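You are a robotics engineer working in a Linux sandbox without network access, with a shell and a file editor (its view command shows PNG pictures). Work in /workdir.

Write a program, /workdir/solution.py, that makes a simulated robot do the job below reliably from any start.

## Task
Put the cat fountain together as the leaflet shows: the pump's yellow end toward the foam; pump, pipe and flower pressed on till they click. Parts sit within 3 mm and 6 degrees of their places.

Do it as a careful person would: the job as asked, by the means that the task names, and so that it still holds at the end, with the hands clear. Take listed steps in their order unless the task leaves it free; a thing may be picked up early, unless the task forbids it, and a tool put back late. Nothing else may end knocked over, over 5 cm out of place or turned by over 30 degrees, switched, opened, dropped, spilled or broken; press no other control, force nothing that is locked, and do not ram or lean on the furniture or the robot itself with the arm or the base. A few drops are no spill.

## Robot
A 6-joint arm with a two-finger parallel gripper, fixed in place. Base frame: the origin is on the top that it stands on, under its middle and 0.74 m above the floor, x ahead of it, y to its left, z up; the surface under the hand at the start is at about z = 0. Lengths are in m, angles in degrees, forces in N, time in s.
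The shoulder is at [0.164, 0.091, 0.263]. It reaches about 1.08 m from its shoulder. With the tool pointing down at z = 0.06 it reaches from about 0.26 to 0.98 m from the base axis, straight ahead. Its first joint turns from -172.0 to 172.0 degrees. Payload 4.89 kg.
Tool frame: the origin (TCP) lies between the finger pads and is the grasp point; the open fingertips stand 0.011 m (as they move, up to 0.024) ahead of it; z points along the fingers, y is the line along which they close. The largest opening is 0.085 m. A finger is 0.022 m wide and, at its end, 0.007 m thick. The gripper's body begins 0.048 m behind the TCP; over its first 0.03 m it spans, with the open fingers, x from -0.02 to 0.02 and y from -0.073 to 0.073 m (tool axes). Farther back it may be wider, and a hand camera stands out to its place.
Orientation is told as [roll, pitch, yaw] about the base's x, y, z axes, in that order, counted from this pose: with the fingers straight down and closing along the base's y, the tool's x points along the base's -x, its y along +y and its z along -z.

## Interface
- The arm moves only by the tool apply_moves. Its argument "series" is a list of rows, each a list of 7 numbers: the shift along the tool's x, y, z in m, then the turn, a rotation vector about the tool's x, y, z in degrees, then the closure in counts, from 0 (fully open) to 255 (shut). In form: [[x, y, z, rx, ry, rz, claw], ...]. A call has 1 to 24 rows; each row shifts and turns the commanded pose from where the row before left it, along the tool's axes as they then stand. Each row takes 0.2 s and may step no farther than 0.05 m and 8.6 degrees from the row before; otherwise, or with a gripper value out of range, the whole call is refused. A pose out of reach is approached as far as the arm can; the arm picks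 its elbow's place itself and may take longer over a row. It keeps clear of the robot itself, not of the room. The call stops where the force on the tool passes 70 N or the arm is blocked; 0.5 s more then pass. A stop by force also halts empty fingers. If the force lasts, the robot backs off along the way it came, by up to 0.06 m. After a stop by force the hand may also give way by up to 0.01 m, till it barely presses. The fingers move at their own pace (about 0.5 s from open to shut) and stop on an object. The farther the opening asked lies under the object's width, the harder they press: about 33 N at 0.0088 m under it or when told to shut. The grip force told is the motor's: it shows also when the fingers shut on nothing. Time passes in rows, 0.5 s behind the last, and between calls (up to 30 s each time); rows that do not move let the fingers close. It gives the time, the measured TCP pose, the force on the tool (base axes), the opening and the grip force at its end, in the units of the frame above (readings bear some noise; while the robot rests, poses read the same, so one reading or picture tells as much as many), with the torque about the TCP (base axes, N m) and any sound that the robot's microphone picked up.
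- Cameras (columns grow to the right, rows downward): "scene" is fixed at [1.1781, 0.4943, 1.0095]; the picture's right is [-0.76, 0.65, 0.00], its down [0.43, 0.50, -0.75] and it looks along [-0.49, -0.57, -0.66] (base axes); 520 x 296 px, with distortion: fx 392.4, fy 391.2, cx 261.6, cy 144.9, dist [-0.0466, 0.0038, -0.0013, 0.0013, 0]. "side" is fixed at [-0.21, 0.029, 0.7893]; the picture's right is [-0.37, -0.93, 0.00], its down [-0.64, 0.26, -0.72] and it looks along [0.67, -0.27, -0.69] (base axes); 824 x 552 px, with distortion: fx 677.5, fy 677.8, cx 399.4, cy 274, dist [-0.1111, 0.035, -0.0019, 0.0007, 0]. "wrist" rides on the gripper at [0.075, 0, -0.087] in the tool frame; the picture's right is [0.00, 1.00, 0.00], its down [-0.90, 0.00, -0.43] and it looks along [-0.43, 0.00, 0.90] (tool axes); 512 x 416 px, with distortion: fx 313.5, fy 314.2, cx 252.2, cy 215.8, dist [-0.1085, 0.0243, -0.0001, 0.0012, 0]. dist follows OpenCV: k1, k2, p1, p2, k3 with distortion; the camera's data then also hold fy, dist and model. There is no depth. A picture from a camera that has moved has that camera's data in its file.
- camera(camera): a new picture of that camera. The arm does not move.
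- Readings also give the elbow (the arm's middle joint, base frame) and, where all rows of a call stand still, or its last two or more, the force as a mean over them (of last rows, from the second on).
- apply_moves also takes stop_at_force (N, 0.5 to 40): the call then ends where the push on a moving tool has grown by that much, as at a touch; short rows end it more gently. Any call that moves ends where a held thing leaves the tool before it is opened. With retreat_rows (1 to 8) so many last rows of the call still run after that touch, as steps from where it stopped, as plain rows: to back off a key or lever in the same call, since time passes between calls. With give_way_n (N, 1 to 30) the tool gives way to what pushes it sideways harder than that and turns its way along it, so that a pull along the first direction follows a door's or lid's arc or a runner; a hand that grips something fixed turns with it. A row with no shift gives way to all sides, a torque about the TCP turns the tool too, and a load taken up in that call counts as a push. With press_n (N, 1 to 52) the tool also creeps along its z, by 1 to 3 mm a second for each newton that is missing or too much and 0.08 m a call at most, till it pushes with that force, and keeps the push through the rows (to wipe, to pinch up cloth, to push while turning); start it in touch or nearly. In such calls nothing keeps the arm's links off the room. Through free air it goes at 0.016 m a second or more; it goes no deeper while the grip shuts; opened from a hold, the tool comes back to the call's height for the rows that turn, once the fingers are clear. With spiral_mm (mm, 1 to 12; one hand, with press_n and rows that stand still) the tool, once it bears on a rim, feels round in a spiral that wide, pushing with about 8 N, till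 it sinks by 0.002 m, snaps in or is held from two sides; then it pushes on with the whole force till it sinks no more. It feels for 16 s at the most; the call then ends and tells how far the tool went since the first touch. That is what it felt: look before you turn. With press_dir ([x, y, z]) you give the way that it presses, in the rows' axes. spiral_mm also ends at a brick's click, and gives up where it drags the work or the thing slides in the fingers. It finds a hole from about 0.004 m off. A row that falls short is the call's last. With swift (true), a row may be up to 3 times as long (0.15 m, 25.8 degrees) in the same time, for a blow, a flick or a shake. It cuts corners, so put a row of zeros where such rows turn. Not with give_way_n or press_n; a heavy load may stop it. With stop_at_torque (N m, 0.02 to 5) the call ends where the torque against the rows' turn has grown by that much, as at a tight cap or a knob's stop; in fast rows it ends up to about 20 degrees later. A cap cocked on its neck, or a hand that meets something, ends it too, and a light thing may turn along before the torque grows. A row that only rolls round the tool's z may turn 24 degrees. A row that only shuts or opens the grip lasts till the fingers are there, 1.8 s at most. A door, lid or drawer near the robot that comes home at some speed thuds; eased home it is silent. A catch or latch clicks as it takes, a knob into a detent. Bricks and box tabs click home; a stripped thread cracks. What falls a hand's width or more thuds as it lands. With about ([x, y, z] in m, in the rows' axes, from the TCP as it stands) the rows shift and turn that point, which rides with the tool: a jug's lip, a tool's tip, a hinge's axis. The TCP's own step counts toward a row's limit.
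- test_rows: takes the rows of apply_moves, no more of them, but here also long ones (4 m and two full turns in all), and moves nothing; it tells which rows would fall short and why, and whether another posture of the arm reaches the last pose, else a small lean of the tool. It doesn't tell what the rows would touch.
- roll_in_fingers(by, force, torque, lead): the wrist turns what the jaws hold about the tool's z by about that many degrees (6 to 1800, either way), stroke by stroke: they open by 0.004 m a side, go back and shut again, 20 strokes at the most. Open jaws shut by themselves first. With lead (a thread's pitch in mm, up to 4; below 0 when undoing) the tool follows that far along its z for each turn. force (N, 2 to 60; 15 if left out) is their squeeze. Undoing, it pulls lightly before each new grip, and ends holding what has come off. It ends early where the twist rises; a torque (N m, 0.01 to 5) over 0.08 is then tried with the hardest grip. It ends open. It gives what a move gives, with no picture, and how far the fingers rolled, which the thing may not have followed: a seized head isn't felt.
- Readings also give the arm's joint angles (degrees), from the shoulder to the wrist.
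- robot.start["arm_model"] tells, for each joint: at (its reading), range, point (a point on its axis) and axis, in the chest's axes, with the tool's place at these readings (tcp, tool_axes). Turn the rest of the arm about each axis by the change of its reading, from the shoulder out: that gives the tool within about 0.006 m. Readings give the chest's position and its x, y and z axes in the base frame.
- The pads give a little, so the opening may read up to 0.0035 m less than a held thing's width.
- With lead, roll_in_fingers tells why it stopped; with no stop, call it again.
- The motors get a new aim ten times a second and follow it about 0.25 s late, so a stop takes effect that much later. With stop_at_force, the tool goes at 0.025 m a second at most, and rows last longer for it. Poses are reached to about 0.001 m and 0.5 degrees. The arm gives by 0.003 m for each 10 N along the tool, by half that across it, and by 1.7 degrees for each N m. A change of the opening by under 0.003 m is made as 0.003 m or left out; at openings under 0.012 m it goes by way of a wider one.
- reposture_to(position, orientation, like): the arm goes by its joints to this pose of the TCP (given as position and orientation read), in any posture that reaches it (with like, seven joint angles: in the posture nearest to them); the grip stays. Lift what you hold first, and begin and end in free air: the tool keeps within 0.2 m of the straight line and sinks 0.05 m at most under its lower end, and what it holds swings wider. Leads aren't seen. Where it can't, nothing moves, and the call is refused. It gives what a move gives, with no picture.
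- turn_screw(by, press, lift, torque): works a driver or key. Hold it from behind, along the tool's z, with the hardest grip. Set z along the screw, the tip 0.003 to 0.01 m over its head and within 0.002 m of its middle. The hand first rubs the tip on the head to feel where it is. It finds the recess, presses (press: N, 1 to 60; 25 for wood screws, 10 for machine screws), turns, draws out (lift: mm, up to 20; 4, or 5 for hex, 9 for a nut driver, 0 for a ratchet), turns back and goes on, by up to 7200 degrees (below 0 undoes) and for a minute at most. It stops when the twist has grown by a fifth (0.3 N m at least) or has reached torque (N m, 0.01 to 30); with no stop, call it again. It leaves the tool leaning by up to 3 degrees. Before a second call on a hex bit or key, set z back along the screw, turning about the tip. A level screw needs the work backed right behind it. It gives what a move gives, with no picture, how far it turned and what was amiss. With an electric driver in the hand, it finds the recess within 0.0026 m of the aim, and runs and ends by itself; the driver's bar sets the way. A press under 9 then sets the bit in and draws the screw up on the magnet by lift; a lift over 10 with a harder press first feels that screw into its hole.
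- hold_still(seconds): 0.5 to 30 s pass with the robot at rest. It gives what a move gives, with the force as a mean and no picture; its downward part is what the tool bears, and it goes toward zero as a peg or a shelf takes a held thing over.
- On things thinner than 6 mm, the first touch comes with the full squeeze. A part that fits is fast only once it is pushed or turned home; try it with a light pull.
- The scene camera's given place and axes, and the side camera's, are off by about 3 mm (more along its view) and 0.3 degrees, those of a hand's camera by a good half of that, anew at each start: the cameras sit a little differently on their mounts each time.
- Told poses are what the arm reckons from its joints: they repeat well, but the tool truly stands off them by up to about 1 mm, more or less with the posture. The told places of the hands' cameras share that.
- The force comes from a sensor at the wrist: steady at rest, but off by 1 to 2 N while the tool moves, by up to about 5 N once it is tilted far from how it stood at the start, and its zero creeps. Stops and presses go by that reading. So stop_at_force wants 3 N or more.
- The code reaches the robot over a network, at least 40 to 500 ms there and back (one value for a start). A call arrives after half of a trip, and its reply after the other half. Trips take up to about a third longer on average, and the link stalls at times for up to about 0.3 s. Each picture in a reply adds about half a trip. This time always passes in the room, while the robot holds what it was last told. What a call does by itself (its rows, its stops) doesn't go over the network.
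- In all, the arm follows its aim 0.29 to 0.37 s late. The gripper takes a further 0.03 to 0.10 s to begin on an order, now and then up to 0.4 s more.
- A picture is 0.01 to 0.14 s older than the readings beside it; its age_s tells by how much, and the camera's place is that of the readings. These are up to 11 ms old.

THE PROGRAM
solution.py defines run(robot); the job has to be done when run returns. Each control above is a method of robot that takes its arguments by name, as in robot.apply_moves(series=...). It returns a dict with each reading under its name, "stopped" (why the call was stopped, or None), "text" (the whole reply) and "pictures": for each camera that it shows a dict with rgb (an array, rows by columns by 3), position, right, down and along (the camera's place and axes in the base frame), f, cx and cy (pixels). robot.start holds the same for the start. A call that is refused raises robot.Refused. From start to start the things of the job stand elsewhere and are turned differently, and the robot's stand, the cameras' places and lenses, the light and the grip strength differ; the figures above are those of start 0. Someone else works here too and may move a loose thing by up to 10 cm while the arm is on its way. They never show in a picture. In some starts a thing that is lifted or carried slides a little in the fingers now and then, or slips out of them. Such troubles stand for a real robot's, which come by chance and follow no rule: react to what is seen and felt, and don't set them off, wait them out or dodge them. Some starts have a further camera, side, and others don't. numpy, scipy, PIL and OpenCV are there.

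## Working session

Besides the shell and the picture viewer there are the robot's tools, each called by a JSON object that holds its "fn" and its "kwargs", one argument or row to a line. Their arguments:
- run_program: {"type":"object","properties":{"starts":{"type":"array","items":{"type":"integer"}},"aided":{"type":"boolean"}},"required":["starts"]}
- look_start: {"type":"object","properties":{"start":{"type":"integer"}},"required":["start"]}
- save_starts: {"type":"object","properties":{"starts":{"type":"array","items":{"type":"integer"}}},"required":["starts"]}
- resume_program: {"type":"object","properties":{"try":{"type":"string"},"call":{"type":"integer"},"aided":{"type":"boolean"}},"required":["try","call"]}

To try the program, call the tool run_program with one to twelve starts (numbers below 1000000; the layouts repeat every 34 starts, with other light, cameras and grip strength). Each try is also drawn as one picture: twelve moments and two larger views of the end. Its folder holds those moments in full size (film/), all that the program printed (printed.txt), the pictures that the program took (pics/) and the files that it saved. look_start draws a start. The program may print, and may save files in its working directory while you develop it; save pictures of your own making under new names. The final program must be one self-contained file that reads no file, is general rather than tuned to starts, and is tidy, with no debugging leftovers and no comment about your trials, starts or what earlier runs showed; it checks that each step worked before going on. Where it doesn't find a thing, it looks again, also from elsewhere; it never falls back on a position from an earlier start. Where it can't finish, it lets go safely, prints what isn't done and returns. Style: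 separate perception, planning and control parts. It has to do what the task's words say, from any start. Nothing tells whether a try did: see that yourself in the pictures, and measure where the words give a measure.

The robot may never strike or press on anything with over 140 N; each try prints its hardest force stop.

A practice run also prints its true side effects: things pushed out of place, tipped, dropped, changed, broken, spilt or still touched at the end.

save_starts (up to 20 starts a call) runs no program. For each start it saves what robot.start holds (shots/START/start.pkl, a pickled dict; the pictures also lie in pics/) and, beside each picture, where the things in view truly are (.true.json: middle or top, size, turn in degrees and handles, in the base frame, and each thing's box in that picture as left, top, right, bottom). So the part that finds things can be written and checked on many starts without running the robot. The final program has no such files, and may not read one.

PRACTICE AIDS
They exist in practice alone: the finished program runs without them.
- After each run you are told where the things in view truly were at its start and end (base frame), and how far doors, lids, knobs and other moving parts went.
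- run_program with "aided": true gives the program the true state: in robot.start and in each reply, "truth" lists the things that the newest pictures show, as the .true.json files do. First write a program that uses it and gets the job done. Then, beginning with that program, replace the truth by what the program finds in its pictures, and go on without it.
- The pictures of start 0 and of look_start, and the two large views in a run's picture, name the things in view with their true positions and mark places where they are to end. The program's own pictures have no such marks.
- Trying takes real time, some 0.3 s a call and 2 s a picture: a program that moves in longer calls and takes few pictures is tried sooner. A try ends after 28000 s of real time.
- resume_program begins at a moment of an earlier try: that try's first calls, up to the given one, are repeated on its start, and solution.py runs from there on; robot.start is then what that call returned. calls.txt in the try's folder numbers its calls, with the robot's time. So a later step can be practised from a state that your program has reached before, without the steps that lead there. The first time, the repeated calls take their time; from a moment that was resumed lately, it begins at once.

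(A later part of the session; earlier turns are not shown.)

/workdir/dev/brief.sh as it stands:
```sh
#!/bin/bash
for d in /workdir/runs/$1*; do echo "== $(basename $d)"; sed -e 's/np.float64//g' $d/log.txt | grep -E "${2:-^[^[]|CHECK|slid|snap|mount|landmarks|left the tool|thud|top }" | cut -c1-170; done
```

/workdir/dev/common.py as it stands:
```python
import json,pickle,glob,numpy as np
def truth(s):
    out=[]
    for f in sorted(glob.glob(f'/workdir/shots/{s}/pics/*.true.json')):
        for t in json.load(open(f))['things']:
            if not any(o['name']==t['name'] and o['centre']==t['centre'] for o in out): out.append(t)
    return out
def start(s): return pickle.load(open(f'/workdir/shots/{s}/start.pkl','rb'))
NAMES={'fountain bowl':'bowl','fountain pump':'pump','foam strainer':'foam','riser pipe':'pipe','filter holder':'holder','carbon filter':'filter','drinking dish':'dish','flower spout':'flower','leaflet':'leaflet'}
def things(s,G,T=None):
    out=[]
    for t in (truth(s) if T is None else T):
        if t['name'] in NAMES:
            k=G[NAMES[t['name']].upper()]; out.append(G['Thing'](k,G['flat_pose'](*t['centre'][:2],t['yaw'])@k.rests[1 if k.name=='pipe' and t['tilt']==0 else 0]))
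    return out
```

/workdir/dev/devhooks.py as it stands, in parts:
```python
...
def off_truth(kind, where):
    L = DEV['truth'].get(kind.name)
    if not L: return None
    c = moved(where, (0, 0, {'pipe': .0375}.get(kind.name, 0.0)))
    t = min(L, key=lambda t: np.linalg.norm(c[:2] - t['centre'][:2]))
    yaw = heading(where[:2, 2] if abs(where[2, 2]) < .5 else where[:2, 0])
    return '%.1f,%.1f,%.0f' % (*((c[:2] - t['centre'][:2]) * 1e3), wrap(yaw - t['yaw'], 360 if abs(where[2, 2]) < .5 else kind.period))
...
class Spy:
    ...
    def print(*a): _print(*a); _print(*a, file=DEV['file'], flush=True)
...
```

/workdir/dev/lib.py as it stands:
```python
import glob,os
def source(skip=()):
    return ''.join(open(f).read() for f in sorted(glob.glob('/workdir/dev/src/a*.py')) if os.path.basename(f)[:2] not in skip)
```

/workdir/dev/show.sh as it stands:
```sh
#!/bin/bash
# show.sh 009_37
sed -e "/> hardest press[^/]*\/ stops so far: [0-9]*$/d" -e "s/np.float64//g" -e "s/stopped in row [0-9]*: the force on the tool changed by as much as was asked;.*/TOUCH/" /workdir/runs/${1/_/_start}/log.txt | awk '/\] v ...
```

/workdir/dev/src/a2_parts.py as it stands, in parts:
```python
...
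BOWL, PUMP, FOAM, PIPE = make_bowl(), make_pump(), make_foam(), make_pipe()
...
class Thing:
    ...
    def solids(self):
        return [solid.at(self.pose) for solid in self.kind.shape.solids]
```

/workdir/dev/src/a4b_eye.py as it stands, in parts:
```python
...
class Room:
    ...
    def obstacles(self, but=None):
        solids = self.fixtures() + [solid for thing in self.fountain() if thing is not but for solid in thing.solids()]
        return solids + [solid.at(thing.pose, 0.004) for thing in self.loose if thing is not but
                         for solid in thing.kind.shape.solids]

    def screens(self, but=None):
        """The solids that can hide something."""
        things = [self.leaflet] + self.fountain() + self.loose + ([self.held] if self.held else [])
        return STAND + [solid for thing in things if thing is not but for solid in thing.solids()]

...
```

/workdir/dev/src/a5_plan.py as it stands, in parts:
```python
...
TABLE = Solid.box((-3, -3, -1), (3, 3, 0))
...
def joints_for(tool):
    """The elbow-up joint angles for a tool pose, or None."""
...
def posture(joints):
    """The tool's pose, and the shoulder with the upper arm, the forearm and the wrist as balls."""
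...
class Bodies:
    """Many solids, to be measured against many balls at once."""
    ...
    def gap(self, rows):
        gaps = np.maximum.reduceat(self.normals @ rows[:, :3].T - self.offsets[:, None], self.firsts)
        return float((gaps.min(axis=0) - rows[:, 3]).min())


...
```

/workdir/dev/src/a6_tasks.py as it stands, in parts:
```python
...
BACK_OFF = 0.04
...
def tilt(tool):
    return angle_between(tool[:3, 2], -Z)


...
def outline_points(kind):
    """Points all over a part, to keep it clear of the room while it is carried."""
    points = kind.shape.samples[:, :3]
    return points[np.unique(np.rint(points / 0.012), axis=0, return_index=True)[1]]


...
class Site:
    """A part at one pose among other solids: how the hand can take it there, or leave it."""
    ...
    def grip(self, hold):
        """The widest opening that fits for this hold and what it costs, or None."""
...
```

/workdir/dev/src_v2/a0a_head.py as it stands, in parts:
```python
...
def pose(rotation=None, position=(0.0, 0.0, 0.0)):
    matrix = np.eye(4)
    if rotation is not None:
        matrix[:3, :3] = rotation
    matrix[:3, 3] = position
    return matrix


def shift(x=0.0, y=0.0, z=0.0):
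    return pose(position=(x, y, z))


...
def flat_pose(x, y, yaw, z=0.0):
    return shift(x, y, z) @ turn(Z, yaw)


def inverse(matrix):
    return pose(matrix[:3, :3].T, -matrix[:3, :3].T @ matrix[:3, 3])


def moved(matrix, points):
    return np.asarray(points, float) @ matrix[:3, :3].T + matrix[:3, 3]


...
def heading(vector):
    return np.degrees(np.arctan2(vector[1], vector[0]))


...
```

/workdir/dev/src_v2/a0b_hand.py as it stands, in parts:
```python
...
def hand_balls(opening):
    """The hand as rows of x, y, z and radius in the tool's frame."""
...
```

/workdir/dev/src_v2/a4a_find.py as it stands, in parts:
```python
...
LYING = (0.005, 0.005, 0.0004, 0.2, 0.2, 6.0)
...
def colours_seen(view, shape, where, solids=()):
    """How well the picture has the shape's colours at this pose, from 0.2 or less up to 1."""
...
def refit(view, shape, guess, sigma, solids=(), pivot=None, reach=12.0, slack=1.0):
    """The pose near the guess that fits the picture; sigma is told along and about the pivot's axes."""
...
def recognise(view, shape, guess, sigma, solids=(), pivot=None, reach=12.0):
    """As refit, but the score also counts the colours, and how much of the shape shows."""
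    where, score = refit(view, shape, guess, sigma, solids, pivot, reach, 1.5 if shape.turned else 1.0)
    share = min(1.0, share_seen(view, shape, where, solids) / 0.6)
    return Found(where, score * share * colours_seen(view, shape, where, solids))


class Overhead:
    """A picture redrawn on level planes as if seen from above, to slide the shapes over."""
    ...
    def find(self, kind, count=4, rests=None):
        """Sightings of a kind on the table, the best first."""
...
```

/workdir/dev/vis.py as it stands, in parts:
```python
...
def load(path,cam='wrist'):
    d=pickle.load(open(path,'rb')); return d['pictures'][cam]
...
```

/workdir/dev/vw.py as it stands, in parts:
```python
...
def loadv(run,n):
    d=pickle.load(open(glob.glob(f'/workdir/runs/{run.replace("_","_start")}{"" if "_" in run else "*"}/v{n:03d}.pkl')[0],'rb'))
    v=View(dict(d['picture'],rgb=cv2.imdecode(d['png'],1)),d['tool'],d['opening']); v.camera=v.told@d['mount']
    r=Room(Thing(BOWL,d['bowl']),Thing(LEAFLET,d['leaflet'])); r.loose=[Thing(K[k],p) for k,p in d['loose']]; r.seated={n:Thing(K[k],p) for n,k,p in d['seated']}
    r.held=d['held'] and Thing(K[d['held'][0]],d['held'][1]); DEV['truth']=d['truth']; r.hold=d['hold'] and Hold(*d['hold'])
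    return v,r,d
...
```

View /workdir/dev/a.png

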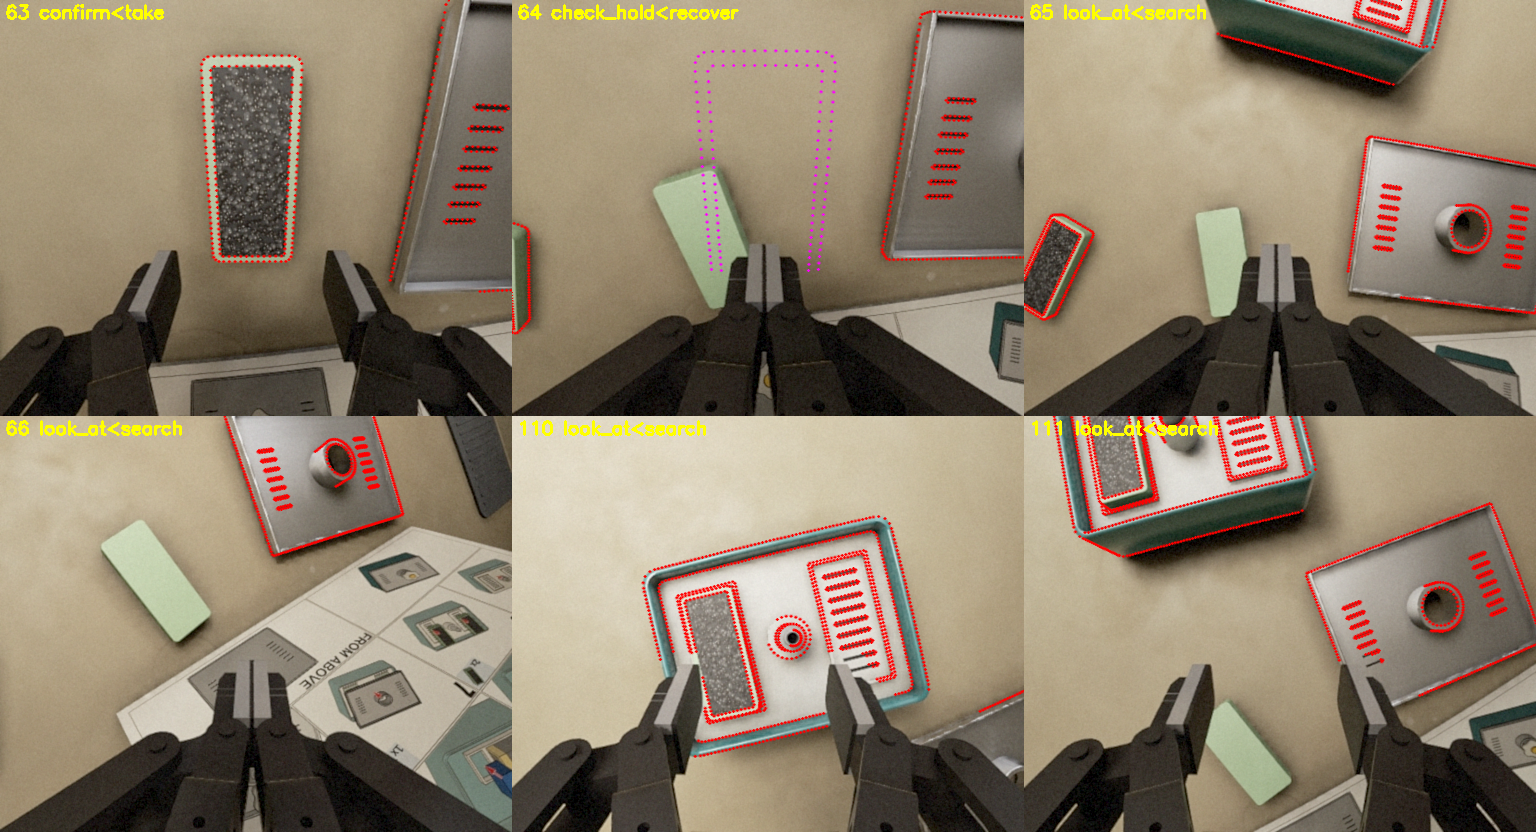

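```bash
cd /workdir/dev; cat t_slips.py; cat devhooks.py; grep -h "left the tool; the commanded pose is now the measured one)" /workdir/runs/*/printed.txt | cut -d: -f1 | sort | uniq -c; grep -h "left the fingers" /workdir/runs/*/printed.txt | cut -d: -f1 | sort | uniq -c
```

```text
import sys,glob,re; A=sys.argv; sys.argv=['x']
exec(open('/workdir/dev/vw.py').read().split("if __name__")[0])
for pat in A[1:]:
  for path in sorted(glob.glob('/workdir/runs/'+pat.replace('_','_start')+'*')):
    run=path.split('/')[-1].replace('_start','_'); n=0; L=open(path+'/log.txt').read().splitlines(); tg=0; ng=0
    for l in L:
        m=re.match(r'\[(\d+)\] view (\d+)',l)
        if m: n=int(m[2]); t=int(m[1])
        m=re.match(r'\[(\d+)\] gripped',l)
        if m: tg=int(m[1]); ng=n
        if 'has left the fingers' in l:
            v,r,d=loadv(run,n); k=d['held'][0]; v0,r0,d0=loadv(run,ng)
            c0=min(d0['truth'][k][:2],key=lambda t:np.linalg.norm(np.array(t['centre'])-d0['tool'][:3,3]))
            try: d1=loadv(run,n+1)[2]
            except Exception: d1=d
            c1=min(d1['truth'][k][:2],key=lambda t:np.linalg.norm(np.array(t['centre'])-d['tool'][:3,3]))
            print(run,n,k,'dt',t-tg,'held pose',d['held'][1][:3,3]*100,'from',c0['centre'],c0['tilt'],'to',c1['centre'],c1['tilt'],'open',d['opening'])


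# ---- dev hooks
import pickle, time
np.set_printoptions(suppress=True, precision=2, linewidth=200)
NAMES={'fountain bowl':'bowl','fountain pump':'pump','foam strainer':'foam','riser pipe':'pipe','filter holder':'holder','carbon filter':'filter','drinking dish':'dish','flower spout':'flower'}
DEV = dict(truth={}, n=0, t=0.0)
def log(*a):
    _print(f"[{DEV['t']:.0f}]", *[round(float(x), 2) if isinstance(x, (float, np.floating)) else x for x in a], flush=True, file=DEV.get('file'))
import builtins; _print = builtins.print
def note_truth(reply):
    T = reply.get('truth') or []
    T = T.get('things', []) if isinstance(T, dict) else T
    for t in T:
        if t.get('name') in NAMES:
            L = DEV['truth'].setdefault(NAMES[t['name']], [])
            L.insert(0, t); del L[(6 if t['name'] == 'carbon filter' else 1):]
def log_reply(arm, reply):
    DEV['t'] = reply.get('time_s', 0.0); note_truth(reply)
    known = ('time_s', 'position', 'orientation', 'contact_force', 'ft_torque', 'grip_width', 'finger_force', 'joint', 'elbow', 'chest', 'mean force', 'truth')
    extra = [l for l in reply.get('text', '').split('\n') if l.strip() and not l.startswith(known)]
    if extra and DEV['t']: log('   >', ' / '.join(extra)[:420].replace("the commanded pose now lies on the row's line, as far along as the tool got", ''))
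def off_truth(kind, where):
    L = DEV['truth'].get(kind.name)
    if not L: return None
    c = moved(where, (0, 0, {'pipe': .0375}.get(kind.name, 0.0)))
    t = min(L, key=lambda t: np.linalg.norm(c[:2] - t['centre'][:2]))
    yaw = heading(where[:2, 2] if abs(where[2, 2]) < .5 else where[:2, 0])
    return '%.1f,%.1f,%.0f' % (*((c[:2] - t['centre'][:2]) * 1e3), wrap(yaw - t['yaw'], 360 if abs(where[2, 2]) < .5 else kind.period))
def log_view(job, picture, view):
    import sys; label = sys._getframe(2).f_code.co_name + "<" + sys._getframe(3).f_code.co_name
    DEV['n'] += 1; r = job.room or Room(Thing(BOWL, shift(9)), Thing(LEAFLET, shift(9)))
    pickle.dump(dict(picture={k: v for k, v in picture.items() if k != 'rgb'}, png=cv2.imencode('.png', picture['rgb'])[1], tool=view.tool, opening=view.opening, mount=job.mount_error, label=label,
        bowl=r.bowl.pose, leaflet=r.leaflet.pose, loose=[(t.kind.name, t.pose) for t in r.loose], seated=[(n, t.kind.name, t.pose) for n, t in r.seated.items()],
        held=r.held and (r.held.kind.name, r.held.pose), hold=r.hold and tuple(r.hold), truth={k: list(v) for k, v in DEV['truth'].items()}), open('v%03d.pkl' % DEV['n'], 'wb'))
    log('view', DEV['n'], label)
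class Spy:
    def __init__(s, robot): s.r = robot
    def __getattr__(s, name): return getattr(s.r, name)
    def camera(s, **k):
        d = s.r.camera(**k); note_truth(d); return d
_run = run
def run(robot):
    global print
    DEV['file'] = open('log.txt', 'w')
    def print(*a): _print(*a); _print(*a, file=DEV['file'], flush=True)
    _run(Spy(robot))
      2 dish
      2 filter holder
      5 first filter
      1 flower
      2 pipe
      3 pump
      4 second filter
      1 then
      1 dish
      1 first filter
      1 pipe
     19 then
```

```bash
cd /workdir/dev; ./brief.sh 020 "leant|thud|pop|left the tool|slid|touch pipe|then:|^[a-z]" | cut -c1-150 | grep -v "020_start58" | head -220
```

```text
== 020_start42
[97] held pump slid-sag [-0.48 -0.03  4.87] [0.01 0.67 0.1 ] [0.35 0.45 0.32 0.68 0.69]
[134] held foam slid-sag [-0.13  0.13  1.27] [-0.01 -0.16  0.41] [0.7  0.7  0.71 0.77 0.84]
[181] touch pipe [-0.   -0.15  2.1 ] [0.13 0.06 0.22] [ 1.3 -2.   3.1] True
[255] held filter slid-swung [ 0.74 -0.31 -0.01] [ 0.01 -3.96 -0.03] [0.54 0.73 0.53 0.65 0.74]
[312] held dish slid-sag [0.97 0.23 6.32] [-0.36  0.04  0.31] [0.17 0.2  0.26 0.65 0.67]
== 020_start49
[138] touch pipe [-0.06  0.43  1.54] [-0.12 -0.17  0.05] [ 6.4  3.4 -0.9] True
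[186] held holder slid-swung [ 0.59 -0.51  0.14] [ 0.02 -5.16 -0.01] [0.61 0.86 0.62 0.81 0.86]
== 020_start50
[177] touch pipe [-0.3   0.3   2.42] [ 0.07 -0.    0.15] [0.8 1.1 1.1] True
[223] held holder slid-swung [ 1.    0.04 -0.05] [ 0.02 -4.02 -0.21] [0.66 0.82 0.66 0.77 0.82]
[307]    > stopped in row 5: the held thing left the tool; the commanded pose is now the measured one
dish: the arm stopped on its way (stopped in row 5: the held thing left the tool; the commanded pose is now the measured one)
then: the part has left the fingers
[339] held dish slid-swung [ 0.13 -0.2   0.07] [ 0.08 -2.2   0.25] [0.68 0.73 0.68 0.72 0.74]
== 020_start52
[78]    > stopped in row 5: the held thing left the tool; the commanded pose is now the measured one
pump: the arm stopped on its way (stopped in row 5: the held thing left the tool; the commanded pose is now the measured one)
[78] held pump slid-twist [-0.27  0.97 -0.01] [-0.02  0.   12.6 ] [0.02 0.02 0.16 0.05 0.16]
then: the part has left the fingers
pump: the part has been moved
[126] held pump slid-sag [-0.   -0.02  1.62] [-0.    1.17 -0.14] [0.6  0.66 0.6  0.71 0.73]
[167] held foam slid-sag [ 0.21 -0.03  3.61] [0.01 0.22 0.39] [0.66 0.71 0.48 0.78 0.8 ]
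[214] touch pipe [-0.1  -0.49  2.09] [-0.03  0.14 -0.13] [ 1.2 -1.6  0.5] True
first filter: the part has been moved
[310] held filter slid-sag [-0.04 -0.28  4.32] [ 0.02 -0.23 -0.02] [0.39 0.52 0.39 0.69 0.7 ]
[417] held flower slid-sag [ 0.32 -0.42 -1.76] [ 0.02 -0.08 -5.09] [0.34 0.35 0.48 0.54 0.54]
== 020_start53
[204] touch pipe [0.02 0.71 7.35] [ 0.32  0.09 -0.07] [ 2.   0.8 -1.3] True
[206] touch pipe [-0.16  0.09  2.36] [ 0.24 -0.31 -0.03] [2.2 1.  0.2] True
[246] held holder slid-sag [-0.13 -0.21  2.66] [-0.01  0.03  1.75] [0.66 0.64 0.66 0.75 0.75]
[274]    > stopped in row 6: the held thing left the tool; the commanded pose is now the measured one
first filter: the arm stopped on its way (stopped in row 6: the held thing left the tool; the commanded pose is now the measured one)
then: the part has left the fingers
[292]    > stopped in row 5: the held thing left the tool; the commanded pose is now the measured one
first filter: the arm stopped on its way (stopped in row 5: the held thing left the tool; the commanded pose is now the measured one)
[292] held filter slid-free [ 3.5   0.27 11.28] [ -0.24 -16.67   0.88] [0.19 0.21 0.18 0.21 0.35]
then: the part has left the fingers
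[315] held filter slid-swung [-0.29 -0.19 -0.02] [ 0.01 -1.96 -0.08] [0.75 0.79 0.75 0.78 0.79]
[340]    > stopped in row 4: the held thing left the tool; the commanded pose is now the measured one
second filter: the arm stopped on its way (stopped in row 4: the held thing left the tool; the commanded pose is now the measured one)
[340] held filter slid-swung [-0.06  1.5  -0.12] [-0.03  7.64  0.72] [0.09 0.18 0.13 0.21 0.24]
then: the part has left the fingers
[420]    > stopped in row 5: the held thing left the tool; the commanded pose is now the measured one
flower: the arm stopped on its way (stopped in row 5: the held thing left the tool; the commanded pose is now the measured one)
then: the part has left the fingers
== 020_start54
[114] held foam slid-sag [-0.23 -0.07  3.24] [ 0.   -0.32  0.1 ] [0.39 0.38 0.37 0.81 0.87]
[196] touch pipe [-0.11  0.08  7.41] [ 0.11 -0.01  0.18] [-2.  -0.7  0.5] True
[198] touch pipe [-0.35 -0.48  2.19] [ 0.11 -0.31  0.18] [-1.1 -0.6  1.3] True
[252] held holder slid-swung [ 0.06 -0.   -0.19] [-0.39 -2.26  0.21] [0.7  0.74 0.7  0.74 0.75]
[351] held dish slid-sag [-0.12 -0.21  6.5 ] [-0.19  0.13 -1.61] [0.18 0.28 0.2  0.76 0.76]
== 020_start56
[65] held pump slid-sag [ 0.39 -0.35  5.41] [-0.    0.45  0.1 ] [0.35 0.34 0.34 0.62 0.62]
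[143] touch pipe [-0.46  0.25  2.13] [-0.05 -0.1  -0.13] [-0.5  0.2  2.3] True
[177]    > stopped in row 6: the held thing left the tool; the commanded pose is now the measured one
filter holder: the arm stopped on its way (stopped in row 6: the held thing left the tool; the commanded pose is now the measured one)
[177] held holder slid-swung [1.61 0.02 0.09] [-0.01  8.84 -0.1 ] [0.04 0.08 0.05 0.06 0.1 ]
then: the part has left the fingers
[258]    > stopped in row 6: the held thing left the tool; the commanded pose is now the measured one
second filter: the arm stopped on its way (stopped in row 6: the held thing left the tool; the commanded pose is now the measured one)
then: the part has left the fingers
[276] held filter slid-swung [ 0.92 -0.23  0.07] [ 0.   -1.94  0.09] [0.7  0.76 0.69 0.73 0.77]
[280]    > heard: thud / stopped in row 6: the held thing left the tool; the commanded pose is now the measured one
second filter: the arm stopped on its way (stopped in row 6: the held thing left the tool; the commanded pose is now the measured one)
then: the part has left the fingers
[304]    > heard: thud / stopped in row 11: the held thing left the tool; the commanded pose is now the measured one
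second filter: the arm stopped on its way (stopped in row 11: the held thing left the tool; the commanded pose is now the measured one)
then: the part has left the fingers
[326] held filter slid-swung [ 0.65 -0.24  0.3 ] [ 0.   -4.68 -0.01] [0.54 0.76 0.54 0.65 0.77]
== 020_start57
[221] touch pipe [-0.19  0.28  1.19] [ 0.27 -0.04  0.22] [-0.5 -1.1  1.5] True
[372] held dish slid-swung [ 0.44 -0.11 -0.09] [ 0.16 -1.94 -0.02] [0.68 0.76 0.68 0.73 0.77]
[70]    > stopped in row 7: the held thing left the tool; the commanded pose is now the measured one
pump: the arm stopped on its way (stopped in row 7: the held thing left the tool; the commanded pose is now the measured one)
[70] held pump slid-twist [-0.26 -0.93 -0.01] [  0.02  -0.01 -12.1 ] [0.03 0.03 0.18 0.09 0.24]
then: the part has left the fingers
[105] held pump slid-swung [ 0.12  0.04 -0.04] [-0.02  2.14 -0.01] [0.61 0.71 0.61 0.68 0.7 ]
[182] touch pipe [ 0.72 -0.16 -6.2 ] [-0.13 -0.19  0.12] [1.  0.8 0.6] False
[183] touch pipe [ 0.72 -0.16 -6.1 ] [-0.13 -0.19  0.12] [1.3 1.  0.6] False
[189] touch pipe [-0.08 -0.14 -5.9 ] [-0.13 -0.19  0.04] [0.9 0.9 0.4] False
[190] touch pipe [-0.08 -0.14 -5.9 ] [-0.13 -0.19  0.04] [1.1 1.  0.4] False
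[197] touch pipe [ 0.36 -0.57 -6.1 ] [-0.13 -0.19  0.11] [1.3 1.3 0.4] False
[198] touch pipe [ 0.36 -0.57 -6.  ] [-0.13 -0.19  0.11] [1.6 1.6 0.5] False
[204] touch pipe [ 0.47 -0.3  -6.02] [0.13 0.21 0.02] [0.6 1.4 0.2] False
[205] touch pipe [ 0.56 -0.27 -5.92] [0.13 0.21 0.02] [1.1 1.4 0.3] False
[212] touch pipe [ 1.4  -0.44 -5.8 ] [-0.13 -0.19  0.04] [1.1 0.9 0.6] False
[213] touch pipe [ 1.4  -0.44 -5.7 ] [-0.13 -0.19  0.04] [1.4 1.  0.6] False
[219] touch pipe [ 0.61  0.   -6.72] [ 0.14  0.21 -0.24] [1.  1.3 0.6] False
[220] touch pipe [ 0.61  0.   -6.52] [ 0.14  0.21 -0.24] [1.2 1.3 0.8] False
[226] touch pipe [ 0.88 -0.31 -6.43] [-0.13 -0.09  0.21] [1.1 1.2 0.4] False
[227] touch pipe [ 0.98 -0.31 -6.3 ] [-0.13 -0.19  0.21] [0.7 1.6 0.3] False
[234] touch pipe [ 0.64 -0.82 -5.83] [-0.13 -0.09 -0.21] [0.6 0.9 0.4] False
[235] touch pipe [ 0.74 -0.79 -5.73] [-0.13 -0.09 -0.21] [0.6 1.  0.2] False
[241] touch pipe [ 0.47 -0.62 -6.52] [0.07 0.21 0.19] [1.5 0.9 0.1] False
[242] touch pipe [ 0.6  -0.72 -6.39] [0.07 0.11 0.19] [1.3 1.1 0.3] False
[248] touch pipe [ 0.7  -0.07 -6.19] [ 0.07  0.11 -0.07] [0.9 0.8 0.1] False
[249] touch pipe [ 0.8  -0.07 -6.06] [ 0.07  0.01 -0.07] [ 0.8  0.9 -0.1] False
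[256] touch pipe [ 0.4   0.15 -5.96] [ 0.07  0.01 -0.14] [0.9 1.4 0.4] False
[257] touch pipe [ 0.5   0.18 -5.86] [ 0.07  0.01 -0.14] [1.3 0.8 0.3] False
[263] touch pipe [-0.27  0.51 -6.19] [ 0.07  0.11 -0.13] [1.1 1.2 0.6] False
[264] touch pipe [-0.14  0.42 -6.06] [ 0.07  0.01 -0.13] [1.1 1.  0.7] False
[271] touch pipe [ 0.43 -0.35 -6.39] [ 0.07  0.11 -0.12] [1.6 1.3 0.2] False
[272] touch pipe [ 0.43 -0.35 -6.39] [ 0.07  0.11 -0.12] [1.1 1.  0.2] False
pipe: the part does not go in
[272] held pipe slid-sag [-0.03  0.4   9.38] [-0.05 -0.   -1.95] [0.12 0.12 0.19 0.25 0.27]
then: the arm stopped on its way (None)
then: the arm stopped on its way (None)
pipe: the part has been moved
[323] held pipe slid-swung [-0.15  0.6  -0.2 ] [-0.04 -4.91 -0.07] [0.41 0.49 0.41 0.48 0.52]
[328] touch pipe [-0.46  0.76  2.25] [0.19 0.08 0.17] [1.  0.6 1.2] True
[395]    > stopped in row 6: the held thing left the tool; the commanded pose is now the measured one
first filter: the arm stopped on its way (stopped in row 6: the held thing left the tool; the commanded pose is now the measured one)
then: the part has left the fingers
second filter: the part was not found
second filter: the part was not found
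second filter: the part was not found
second filter: the part was not found
second filter: the part was not found
second filter: the part was not found
second filter: the part was not found
second filter: the part was not found
second filter: the part was not found
second filter: the part was not found
== 020_start59
foam: the part has been moved
[303] touch pipe [-0.04  0.22  1.44] [ 0.31 -0.23 -0.32] [-1.1  0.3  0.4] True
[340] held holder slid-swung [ 0.74 -0.12 -0.08] [-0.15 -4.53  0.3 ] [0.61 0.84 0.61 0.82 0.84]
[444] held dish slid-swung [ 0.42 -0.54 -0.16] [-0.03 -1.86 -0.22] [0.63 0.68 0.63 0.66 0.71]
== 020_start60
pump: there is no way to take the part there
pump: there is no way to take the part there
pump: the part has been moved
pump: there is no way to take the part there
pump: there is no way to take the part there
pump: there is no way to take the part there
pump: there is no way to take the part there
pump: there is no way to take the part there
pump: there is no way to take the part there
pump: there is no way to take the part there
```

```bash
cd /workdir/dev; ./show.sh 020_60 | cut -c1-220 | head -70; cat t_plan.py
```

```text
[0] landmarks 0.47 0.82 0.7,-7.2,-1
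v1 [10] bowl [0.71, 0.54, 0.53, 0.4] 2.9,1.5,0
v2 [16] bowl [0.71, 0.56, 0.5, 0.4] -0.1,-0.1,1
v3 [21] bowl [0.33, 0.31, 0.25, 0.22] -0.2,0.7,0
[21] mount [ 0.05 -1.33  0.42] [-0.02 -0.14  0.03] [(0.6176530515633318), (0.4936437566966295)] 1.7,0.8,0
v4 [26] leaflet [-9.29  8.36  0.28] 0.88 51
[26] spot [('dish', 0.45, '2.6,1.6,-0'), ('pump', 0.78, '2.6,0.7,-1'), ('pump', 0.21, '-17.5,18.5,-22'), ('pipe', 0.28, '114.9,-197.7,-95'), ('pipe', 0.2, '475.1,-236.4,81'), ('pipe', 0.18, '114.7,-206.3,84'), ('pipe', 0
[26] missing ['holder', 'filter', 'flower']
v5 [34] leaflet [ 2.63 -0.47 -0.  ] 0.82 122
[34] spot [('flower', 0.77, '-1.4,1.4,-0'), ('pipe', 0.31, '59.2,-69.5,-6'), ('pipe', 0.3, '-22.8,-116.2,81'), ('pipe', 0.26, '69.9,-67.9,-6'), ('pipe', 0.23, '113.8,-212.8,-99'), ('pipe', 0.18, '-9.9,-118.9,3'), ('holde
[34] missing []
pump: there is no way to take the part there
v6 [47] spot []
[47] missing ['pump']
v7 [52] leaflet [-0.25  0.54  0.11] 0.8 158
[52] spot []
[52] missing ['pump']
v8 [56] leaflet [-0.32 -0.46  0.23] 0.74 204
[56] spot [('pump', 0.71, '1.7,0.7,-1')]
[56] missing []
pump: there is no way to take the part there
v9 [61] spot []
[61] missing ['pump']
v10 [66] leaflet [0.02 0.16 0.09] 0.74 234
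[66] spot []
[66] missing ['pump']
v11 [72] spot []
[72] missing ['pump']
v12 [76] spot [('pump', 0.33, '-16.8,12.5,-2'), ('pump', 0.32, '-33.9,-22.4,177')]
[76] missing []
[76] PLAN pump True 0.15 5.0 5.0
v13 [82] lying pump 0.67 -0.1,1.2,0 20.16
pump: the part has been moved
pump: there is no way to take the part there
v14 [88] spot [('pump', 0.7, '0.6,1.6,1')]
[88] missing []
pump: there is no way to take the part there
v15 [92] spot [('pump', 0.72, '0.8,1.7,1')]
[92] missing []
pump: there is no way to take the part there
v16 [96] spot [('pump', 0.71, '0.8,1.6,1')]
[96] missing []
pump: there is no way to take the part there
v17 [100] spot [('pump', 0.71, '0.7,1.6,1')]
[100] missing []
pump: there is no way to take the part there
v18 [103] spot [('pump', 0.71, '0.7,1.7,1')]
[103] missing []
pump: there is no way to take the part there
v19 [107] spot [('pump', 0.72, '0.7,1.6,1')]
[107] missing []
pump: there is no way to take the part there
Stopped: gave up on the pump
Not done: pump, foam, pipe, filter holder, first filter, second filter, dish, flower
import lib,sys; A=sys.argv; exec(lib.source()); log=lambda *a:None
from common import *
import time,pickle
L=pickle.load(open('leaflets.pkl','rb')); mode=A[1]; rng=np.random.default_rng(int(A[2]))
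for s in (map(int,A[3:]) if len(A)>3 else range(34)):
    rng=np.random.default_rng([int(A[2]),s])
    T=[t for t in things(s,globals()) if t.kind is not LEAFLET]; bowl=[t for t in T if t.kind is BOWL][0]
    room=Room(bowl,Thing(LEAFLET,L[s])); room.loose=[t for t in T if t is not bowl]; out=[]; t0=time.time()
    d=start(s); T0=pose(Rotation.from_euler('xyz',d['orientation'],degrees=True).as_matrix(),d['position'])@POINTING_DOWN
    for st in STEPS:
        th=[t for t in room.loose if t.kind is st.kind][0]; o=st.kind.name+':'
        if mode=='tumble' and th.kind.tumbles:
            i=rng.integers(4); th.pose=flat_pose(*th.pose[:2,3],rng.uniform(0,360))@th.kind.tumbles[i]; o+=f't{i} '
        if mode=='move':
            room.loose.remove(th)
            for _ in range(100):
                a=rng.uniform(0,6.28); p=shift(*(rng.uniform(.04,.1)*np.array([np.cos(a),np.sin(a)]),)[0]); c=shift(*th.pose[:2,3])
                w=p@c@turn(Z,rng.uniform(-25,25))@inverse(c)@th.pose; pts=moved(w,outline_points(th.kind))*(1,1,0)+.003*Z
                if Bodies(STAND+room.obstacles()).gap(np.c_[pts,np.zeros(len(pts))])>.012 and (inverse(room.leaflet.pose)@w)[1,3]>-.62: th.pose=w; break
            room.loose.append(th)
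        if mode!='tumble' or th.kind.tumbles:
          for _ in range(4):
            tr,final=plan_transfer(room,th,st,[])
            if tr is None:
                src=Site(th.kind,th.pose,room.obstacles(th)); pts=moved(th.pose,outline_points(th.kind)); pts=np.c_[pts,np.zeros(len(pts))]
                near=sorted((round(Bodies(x.solids()).gap(pts)*1e3),x.kind.name) for x in room.loose+[bowl,room.leaflet] if x is not th)[:2]
                o+=f'NONE[takers {sum(bool(src.grip(h)) for h in th.kind.holds)} at {th.pose[:2,3].round(2)} stand {Bodies(STAND).gap(pts)*1e3:.0f} {near}]'; break
            a,b=th.pose@tr.hold.tool,tr.target@tr.hold.tool
            r0=free_space(room,tr.opening).route(T0,a@shift(z=-BACK_OFF))
            room.loose.remove(th); room.held,room.hold=th,tr.hold; sp=free_space(room,0); up=plan_lift(sp,a,None)[-1]
            r=sp.route(up,(plan_peek(sp,th.kind,raised(tr.target,hover_height(th.kind,tr.target)),tr.hold) if final else lifted(b)))
            room.held=None; room.loose.append(th)
            if tr.cost>(0.8 if th.kind is not PIPE else 3.6) or not final or r is None or r0 is None: o+=f"{tr.cost:.1f}({tilt(a):.0f}/{tilt(b):.0f})"+('' if r else 'NOROUTE')+('' if r0 else 'NOROUTE0')
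            if final: break
            o+='>>'; th.pose=tr.target
        if o[-1]!=':': out.append(o)
        room.loose.remove(th); room.seated[st.name]=Thing(st.kind,bowl.pose@st.seat)
    print(s,' '.join(out),round(time.time()-t0),flush=True)
```

```bash
cd /workdir/dev; cat > t_dbg.py <<'E'
import sys; A=sys.argv; sys.argv=['x']
exec(open('/workdir/dev/vw.py').read().split("if __name__")[0])
v,r,d=loadv('020_60',13)
for t in r.loose: print(t.kind.name,t.pose[:3,3],heading(t.pose[:2,0]),off_truth(t.kind,t.pose))
print('leaf',r.leaflet.pose[:3,3],heading(r.leaflet.pose[:2,0]))
L=pickle.load(open('leaflets.pkl','rb'))[26]; print(L[:3,3],heading(L[:2,0]))
th=[t for t in r.loose if t.kind is PUMP][0]
for v_ in (13,14,15):
  v,r,d=loadv('020_60',v_+1)
  print([ (t.kind.name,t.pose[:2,3].round(3)) for t in r.loose])
th.pose=flat_pose(0.847,-0.485,heading(th.pose[:2,0]))
print(d['truth']['pump'])
print((inverse(r.leaflet.pose)@th.pose)[:3,3])
src=Site(PUMP,th.pose,r.obstacles())
print(sum(bool(src.grip(h)) for h in PUMP.holds))
pts=moved(th.pose,outline_points(PUMP)); pts=np.c_[pts,np.zeros(len(pts))]
print(sorted((round(Bodies(x.solids()).gap(pts)*1e3),x.kind.name) for x in r.loose+[r.bowl,r.leaflet]))
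E
python3 t_dbg.py; python3 vw.py 020_60 1.5 4 5 13 14
```

```text
flower [ 0.13 -0.3  -0.  ] 10.953084050790117 -1.4,1.4,-0
filter [ 0.56 -0.29  0.  ] 61.80716844125177 0.4,1.9,-0
foam [ 0.77 -0.21 -0.  ] 154.28198445223612 2.2,2.7,2
filter [ 0.16 -0.42  0.  ] 51.84329259668079 -0.9,-0.1,-0
holder [ 0.29 -0.22  0.  ] 98.97512795784027 0.8,2.2,-0
pipe [ 0.34 -0.13  0.01] 5.793128766727918 59.2,-69.5,-6
dish [ 0.81 -0.34 -0.  ] 5.855613195490734 2.6,1.6,-0
pump [ 0.83 -0.47 -0.  ] -120.25891491191489 -16.8,12.5,-2
leaf [ 0.54 -0.54  0.  ] -178.2968149710934
[ 0.54 -0.55  0.  ] -179.1394811046808
[('flower', array([ 0.13, -0.3 ])), ('filter', array([ 0.56, -0.29])), ('foam', array([ 0.77, -0.21])), ('filter', array([ 0.16, -0.42])), ('holder', array([ 0.29, -0.22])), ('pipe', array([ 0.34, -0.13])), ('dish', array([ 0.81, -0.34]))]
[('flower', array([ 0.13, -0.3 ])), ('filter', array([ 0.56, -0.29])), ('foam', array([ 0.77, -0.21])), ('filter', array([ 0.16, -0.42])), ('holder', array([ 0.29, -0.22])), ('pipe', array([ 0.34, -0.13])), ('dish', array([ 0.81, -0.34]))]
[('flower', array([ 0.13, -0.3 ])), ('filter', array([ 0.56, -0.29])), ('foam', array([ 0.77, -0.21])), ('filter', array([ 0.16, -0.42])), ('holder', array([ 0.29, -0.22])), ('pipe', array([ 0.34, -0.13])), ('dish', array([ 0.81, -0.34]))]
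[{'name': 'fountain pump', 'centre': [0.847, -0.485, 0.02], 'size': [0.048, 0.036, 0.04], 'yaw': -118.0, 'tilt': 0, 'foot_top_z': [0.0, 0.04]}]
[-0.3  -0.05  0.  ]
0
[(48, 'dish'), (68, 'leaflet'), (174, 'foam'), (247, 'bowl'), (276, 'filter'), (417, 'holder'), (444, 'pipe'), (513, 'filter'), (692, 'flower')]
```

View /workdir/dev/a.png

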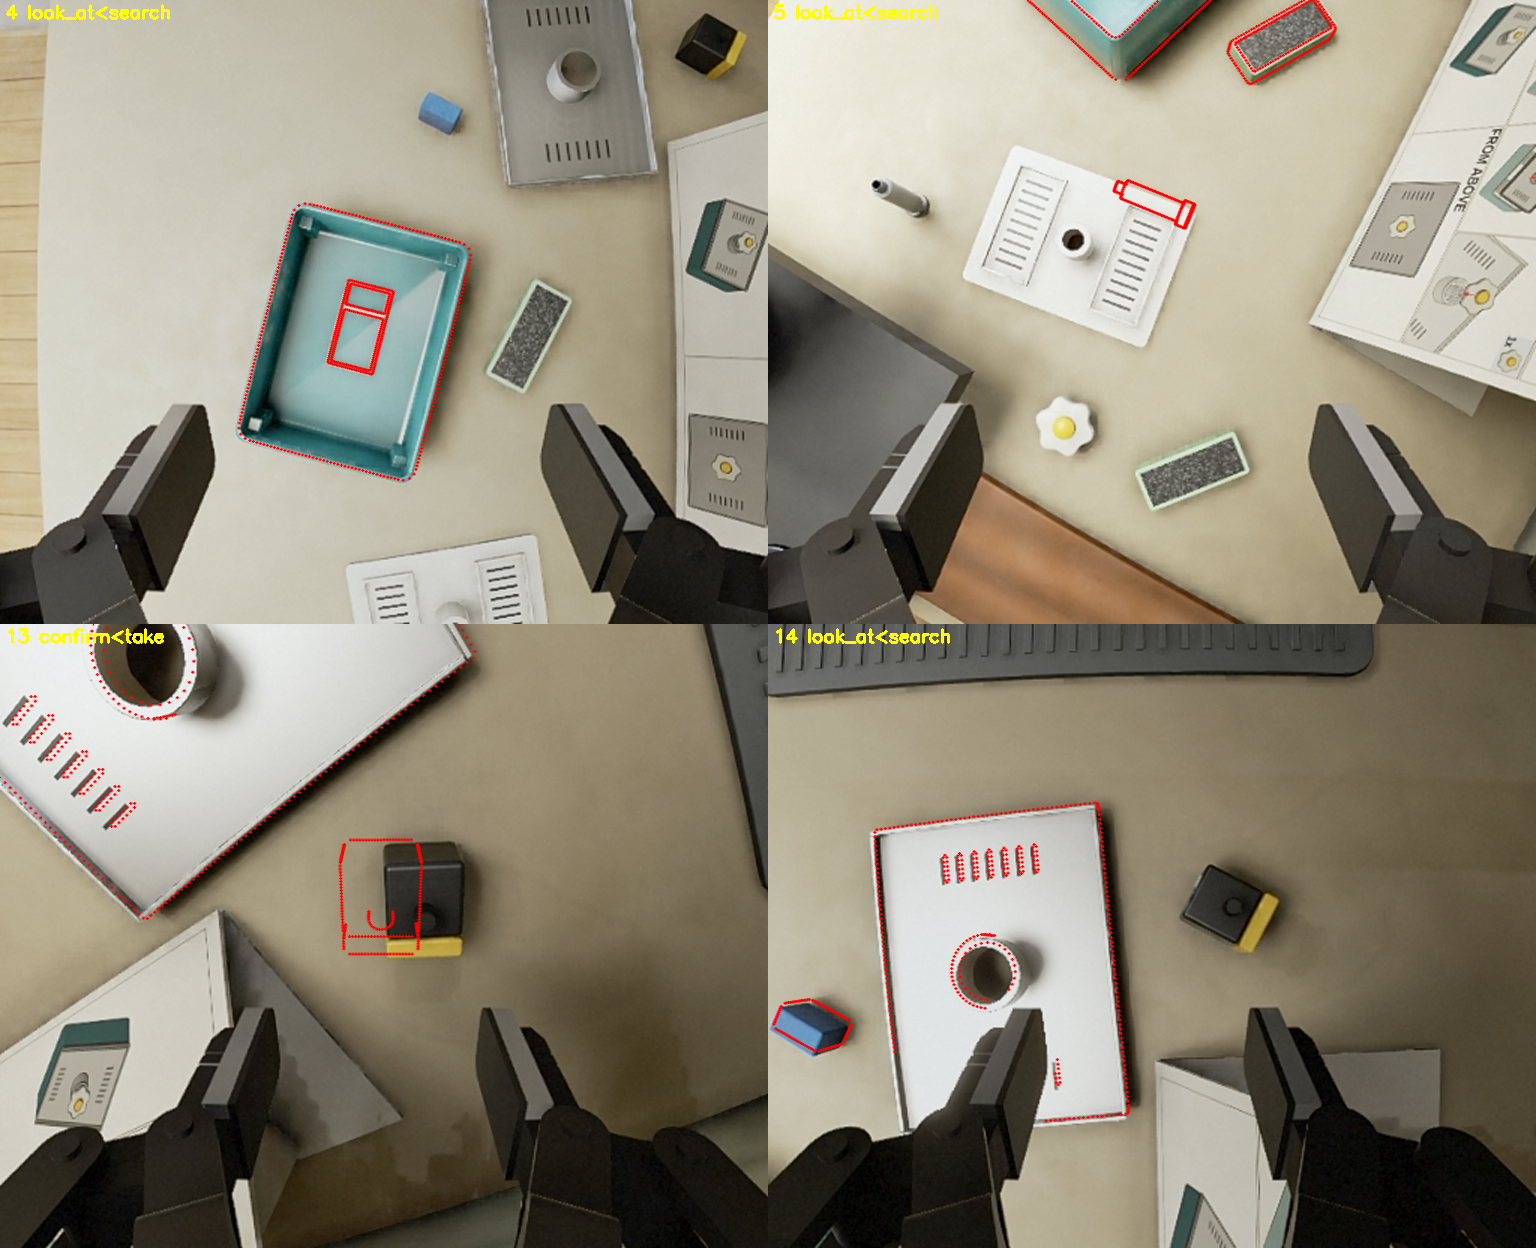

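```bash
cd /workdir/dev; cat > t_dbg.py <<'E'
import sys; A=sys.argv; sys.argv=['x']
exec(open('/workdir/dev/vw.py').read().split("if __name__")[0])
v,r,d=loadv('020_60',15)
where=flat_pose(0.847,-0.485,-118)
def parts(tool,solids,opening):
    joints=joints_for(tool)
    if joints is None: return 'unreach'
    _,near,middle,far=posture(joints); hb=hand_balls(opening); hand=np.c_[moved(tool,hb[:,:3]),hb[:,3]]; B=Bodies([TABLE]+solids); thick=hand[:,3]>0
    return joints.round(0), 'fing %.0f thick %.0f far %.0f middle %.0f'%tuple(1e3*x for x in (B.gap(hand[~thick]),B.gap(hand[thick])-.008,B.gap(far)-.008,B.gap(middle)-.008))
for h in PUMP.holds[:76:2]:
    t=where@h.tool; print(round(tilt(t)),round(heading(t[:2,0])),parts(t,r.obstacles(),h.width+.007), parts(t@shift(z=-BACK_OFF),r.obstacles(),h.width+.007)[1])
v,r,d=loadv('020_60',5)
r.loose=[t for t in r.loose if t.kind is not PIPE]
print(d['truth']['pipe'])
c=d['truth']['pipe'][0]['centre']
o=Overhead(v,np.array(c),0.45,0.002,r.screens())
for rest in PIPE.rests:
    for f in o.find(PIPE,4,[rest]): print(round(f.score,2),f.pose[:3,3],off_truth(PIPE,f.pose))
print(recognise(v,PIPE.shape,flat_pose(c[0],c[1],0),LYING,r.screens()))
print(refit(v,PIPE.shape,flat_pose(c[0],c[1],0),LYING,r.screens(),slack=1.5), colours_seen(v,PIPE.shape,flat_pose(c[0],c[1],0),r.screens()))
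E
python3 t_dbg.py
```

```text
45 62 unreach n
35 62 unreach n
25 62 (array([-33.,  86.,   9.,  98., 115.,  84.]), 'fing 14 thick 37 far 50 middle 36') fing 37 thick 54 far 78 middle 64
15 62 (array([-36.,  84.,  11.,  98., 105.,  82.]), 'fing 14 thick 37 far 32 middle 17') fing 35 thick 52 far 57 middle 43
5 62 (array([-39.,  84.,  10.,  95.,  95.,  79.]), 'fing 14 thick 38 far 10 middle -5') fing 26 thick 39 far 32 middle 16
5 62 (array([-41.,  87.,   4.,  90.,  85.,  77.]), 'fing 10 thick 25 far -15 middle -31') n
15 62 unreach n
25 62 unreach n
35 62 unreach n
45 62 unreach n
40 -118 unreach n
30 -118 unreach n
20 -118 unreach n
10 -118 unreach n
0 -118 (array([ -40.,   85.,    8.,   93.,   90., -102.]), 'fing 14 thick 5 far -2 middle -18') fing 21 thick 5 far 17 middle 2
10 -118 (array([-37.,  84.,  11.,  97., 100., -99.]), 'fing 14 thick 15 far 22 middle 6') fing 31 thick 18 far 45 middle 30
20 -118 (array([-35.,  85.,  11.,  98., 110., -97.]), 'fing 14 thick 26 far 41 middle 27') fing 38 thick 32 far 68 middle 54
30 -118 (array([-32.,  88.,   7.,  97., 120., -95.]), 'fing 14 thick 37 far 57 middle 43') n
40 -118 unreach n
45 152 (array([-43.,  68.,  69., 181.,  80., -11.]), 'fing -18 thick -14 far -4 middle -21') fing -21 thick 12 far 23 middle 7
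35 152 (array([-42.,  66.,  65., 165.,  82., -12.]), 'fing -10 thick -15 far 7 middle -10') fing -16 thick 11 far 34 middle 17
25 152 (array([-42.,  66.,  57., 148.,  84., -12.]), 'fing -0 thick -8 far 11 middle -5') fing -11 thick 8 far 37 middle 21
15 152 (array([-41.,  69.,  46., 130.,  87., -12.]), 'fing 11 thick 1 far 10 middle -6') fing 2 thick 1 far 34 middle 18
5 152 (array([-40.,  76.,  28., 109.,  89., -12.]), 'fing 14 thick 10 far 3 middle -13') fing 20 thick 19 far 24 middle 8
5 152 unreach n
15 152 unreach n
25 152 unreach n
35 152 unreach n
45 152 unreach n
40 -28 unreach n
30 -28 unreach n
20 -28 unreach n
10 -28 unreach n
0 -28 (array([-40.,  85.,   8.,  93.,  90., 168.]), 'fing 14 thick 33 far -3 middle -19') fing 30 thick 33 far 16 middle 1
10 -28 (array([-41.,  72.,  38., 120.,  88., 168.]), 'fing 14 thick 7 far 7 middle -9') fing 11 thick 10 far 30 middle 14
20 -28 (array([-41.,  68.,  52., 139.,  86., 168.]), 'fing 5 thick -2 far 11 middle -5') fing -7 thick 4 far 36 middle 20
30 -28 (array([-42.,  66.,  61., 157.,  83., 168.]), 'fing -5 thick -15 far 10 middle -6') fing -14 thick 10 far 36 middle 20
40 -28 (array([-43.,  67.,  67., 173.,  81., 169.]), 'fing -14 thick -14 far 2 middle -15') fing -19 thick 12 far 30 middle 13
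[{'name': 'riser pipe', 'centre': [0.242, -0.067, 0.038], 'size': [0.024, 0.024, 0.075], 'yaw': -168.0, 'tilt': 0, 'foot_top_z': [0.0, 0.075]}]
0.32 [ 0.34 -0.13  0.01] 59.2,-69.4,-6
0.27 [ 0.36 -0.29  0.01] 85.4,-237.0,5
0.24 [ 0.22 -0.32  0.01] 18.2,-247.9,172
0.23 [ 0.36 -0.32  0.01] 113.9,-212.7,-99
0.17 [ 0.23 -0.19  0.  ] -9.9,-119.1,3
0.09 [ 0.32 -0.16  0.  ] 73.5,-89.7,3
0.08 [ 0.24 -0.17  0.  ] -6.1,-102.3,3
0.04 [ 0.25 -0.17 -0.  ] 5.5,-99.9,3
Found(pose=array([[ 1.  , -0.  , -0.  ,  0.24],
       [ 0.  ,  1.  , -0.  , -0.06],
       [ 0.  ,  0.  ,  1.  , -0.  ],
       [ 0.  ,  0.  ,  0.  ,  1.  ]]), score=np.float64(0.10841279713444867))
Found(pose=array([[ 1.  , -0.  , -0.  ,  0.24],
       [ 0.  ,  1.  , -0.  , -0.06],
       [ 0.  ,  0.  ,  1.  , -0.  ],
       [ 0.  ,  0.  ,  0.  ,  1.  ]]), score=np.float64(0.6453142201198749)) 0.17493359744548798
```

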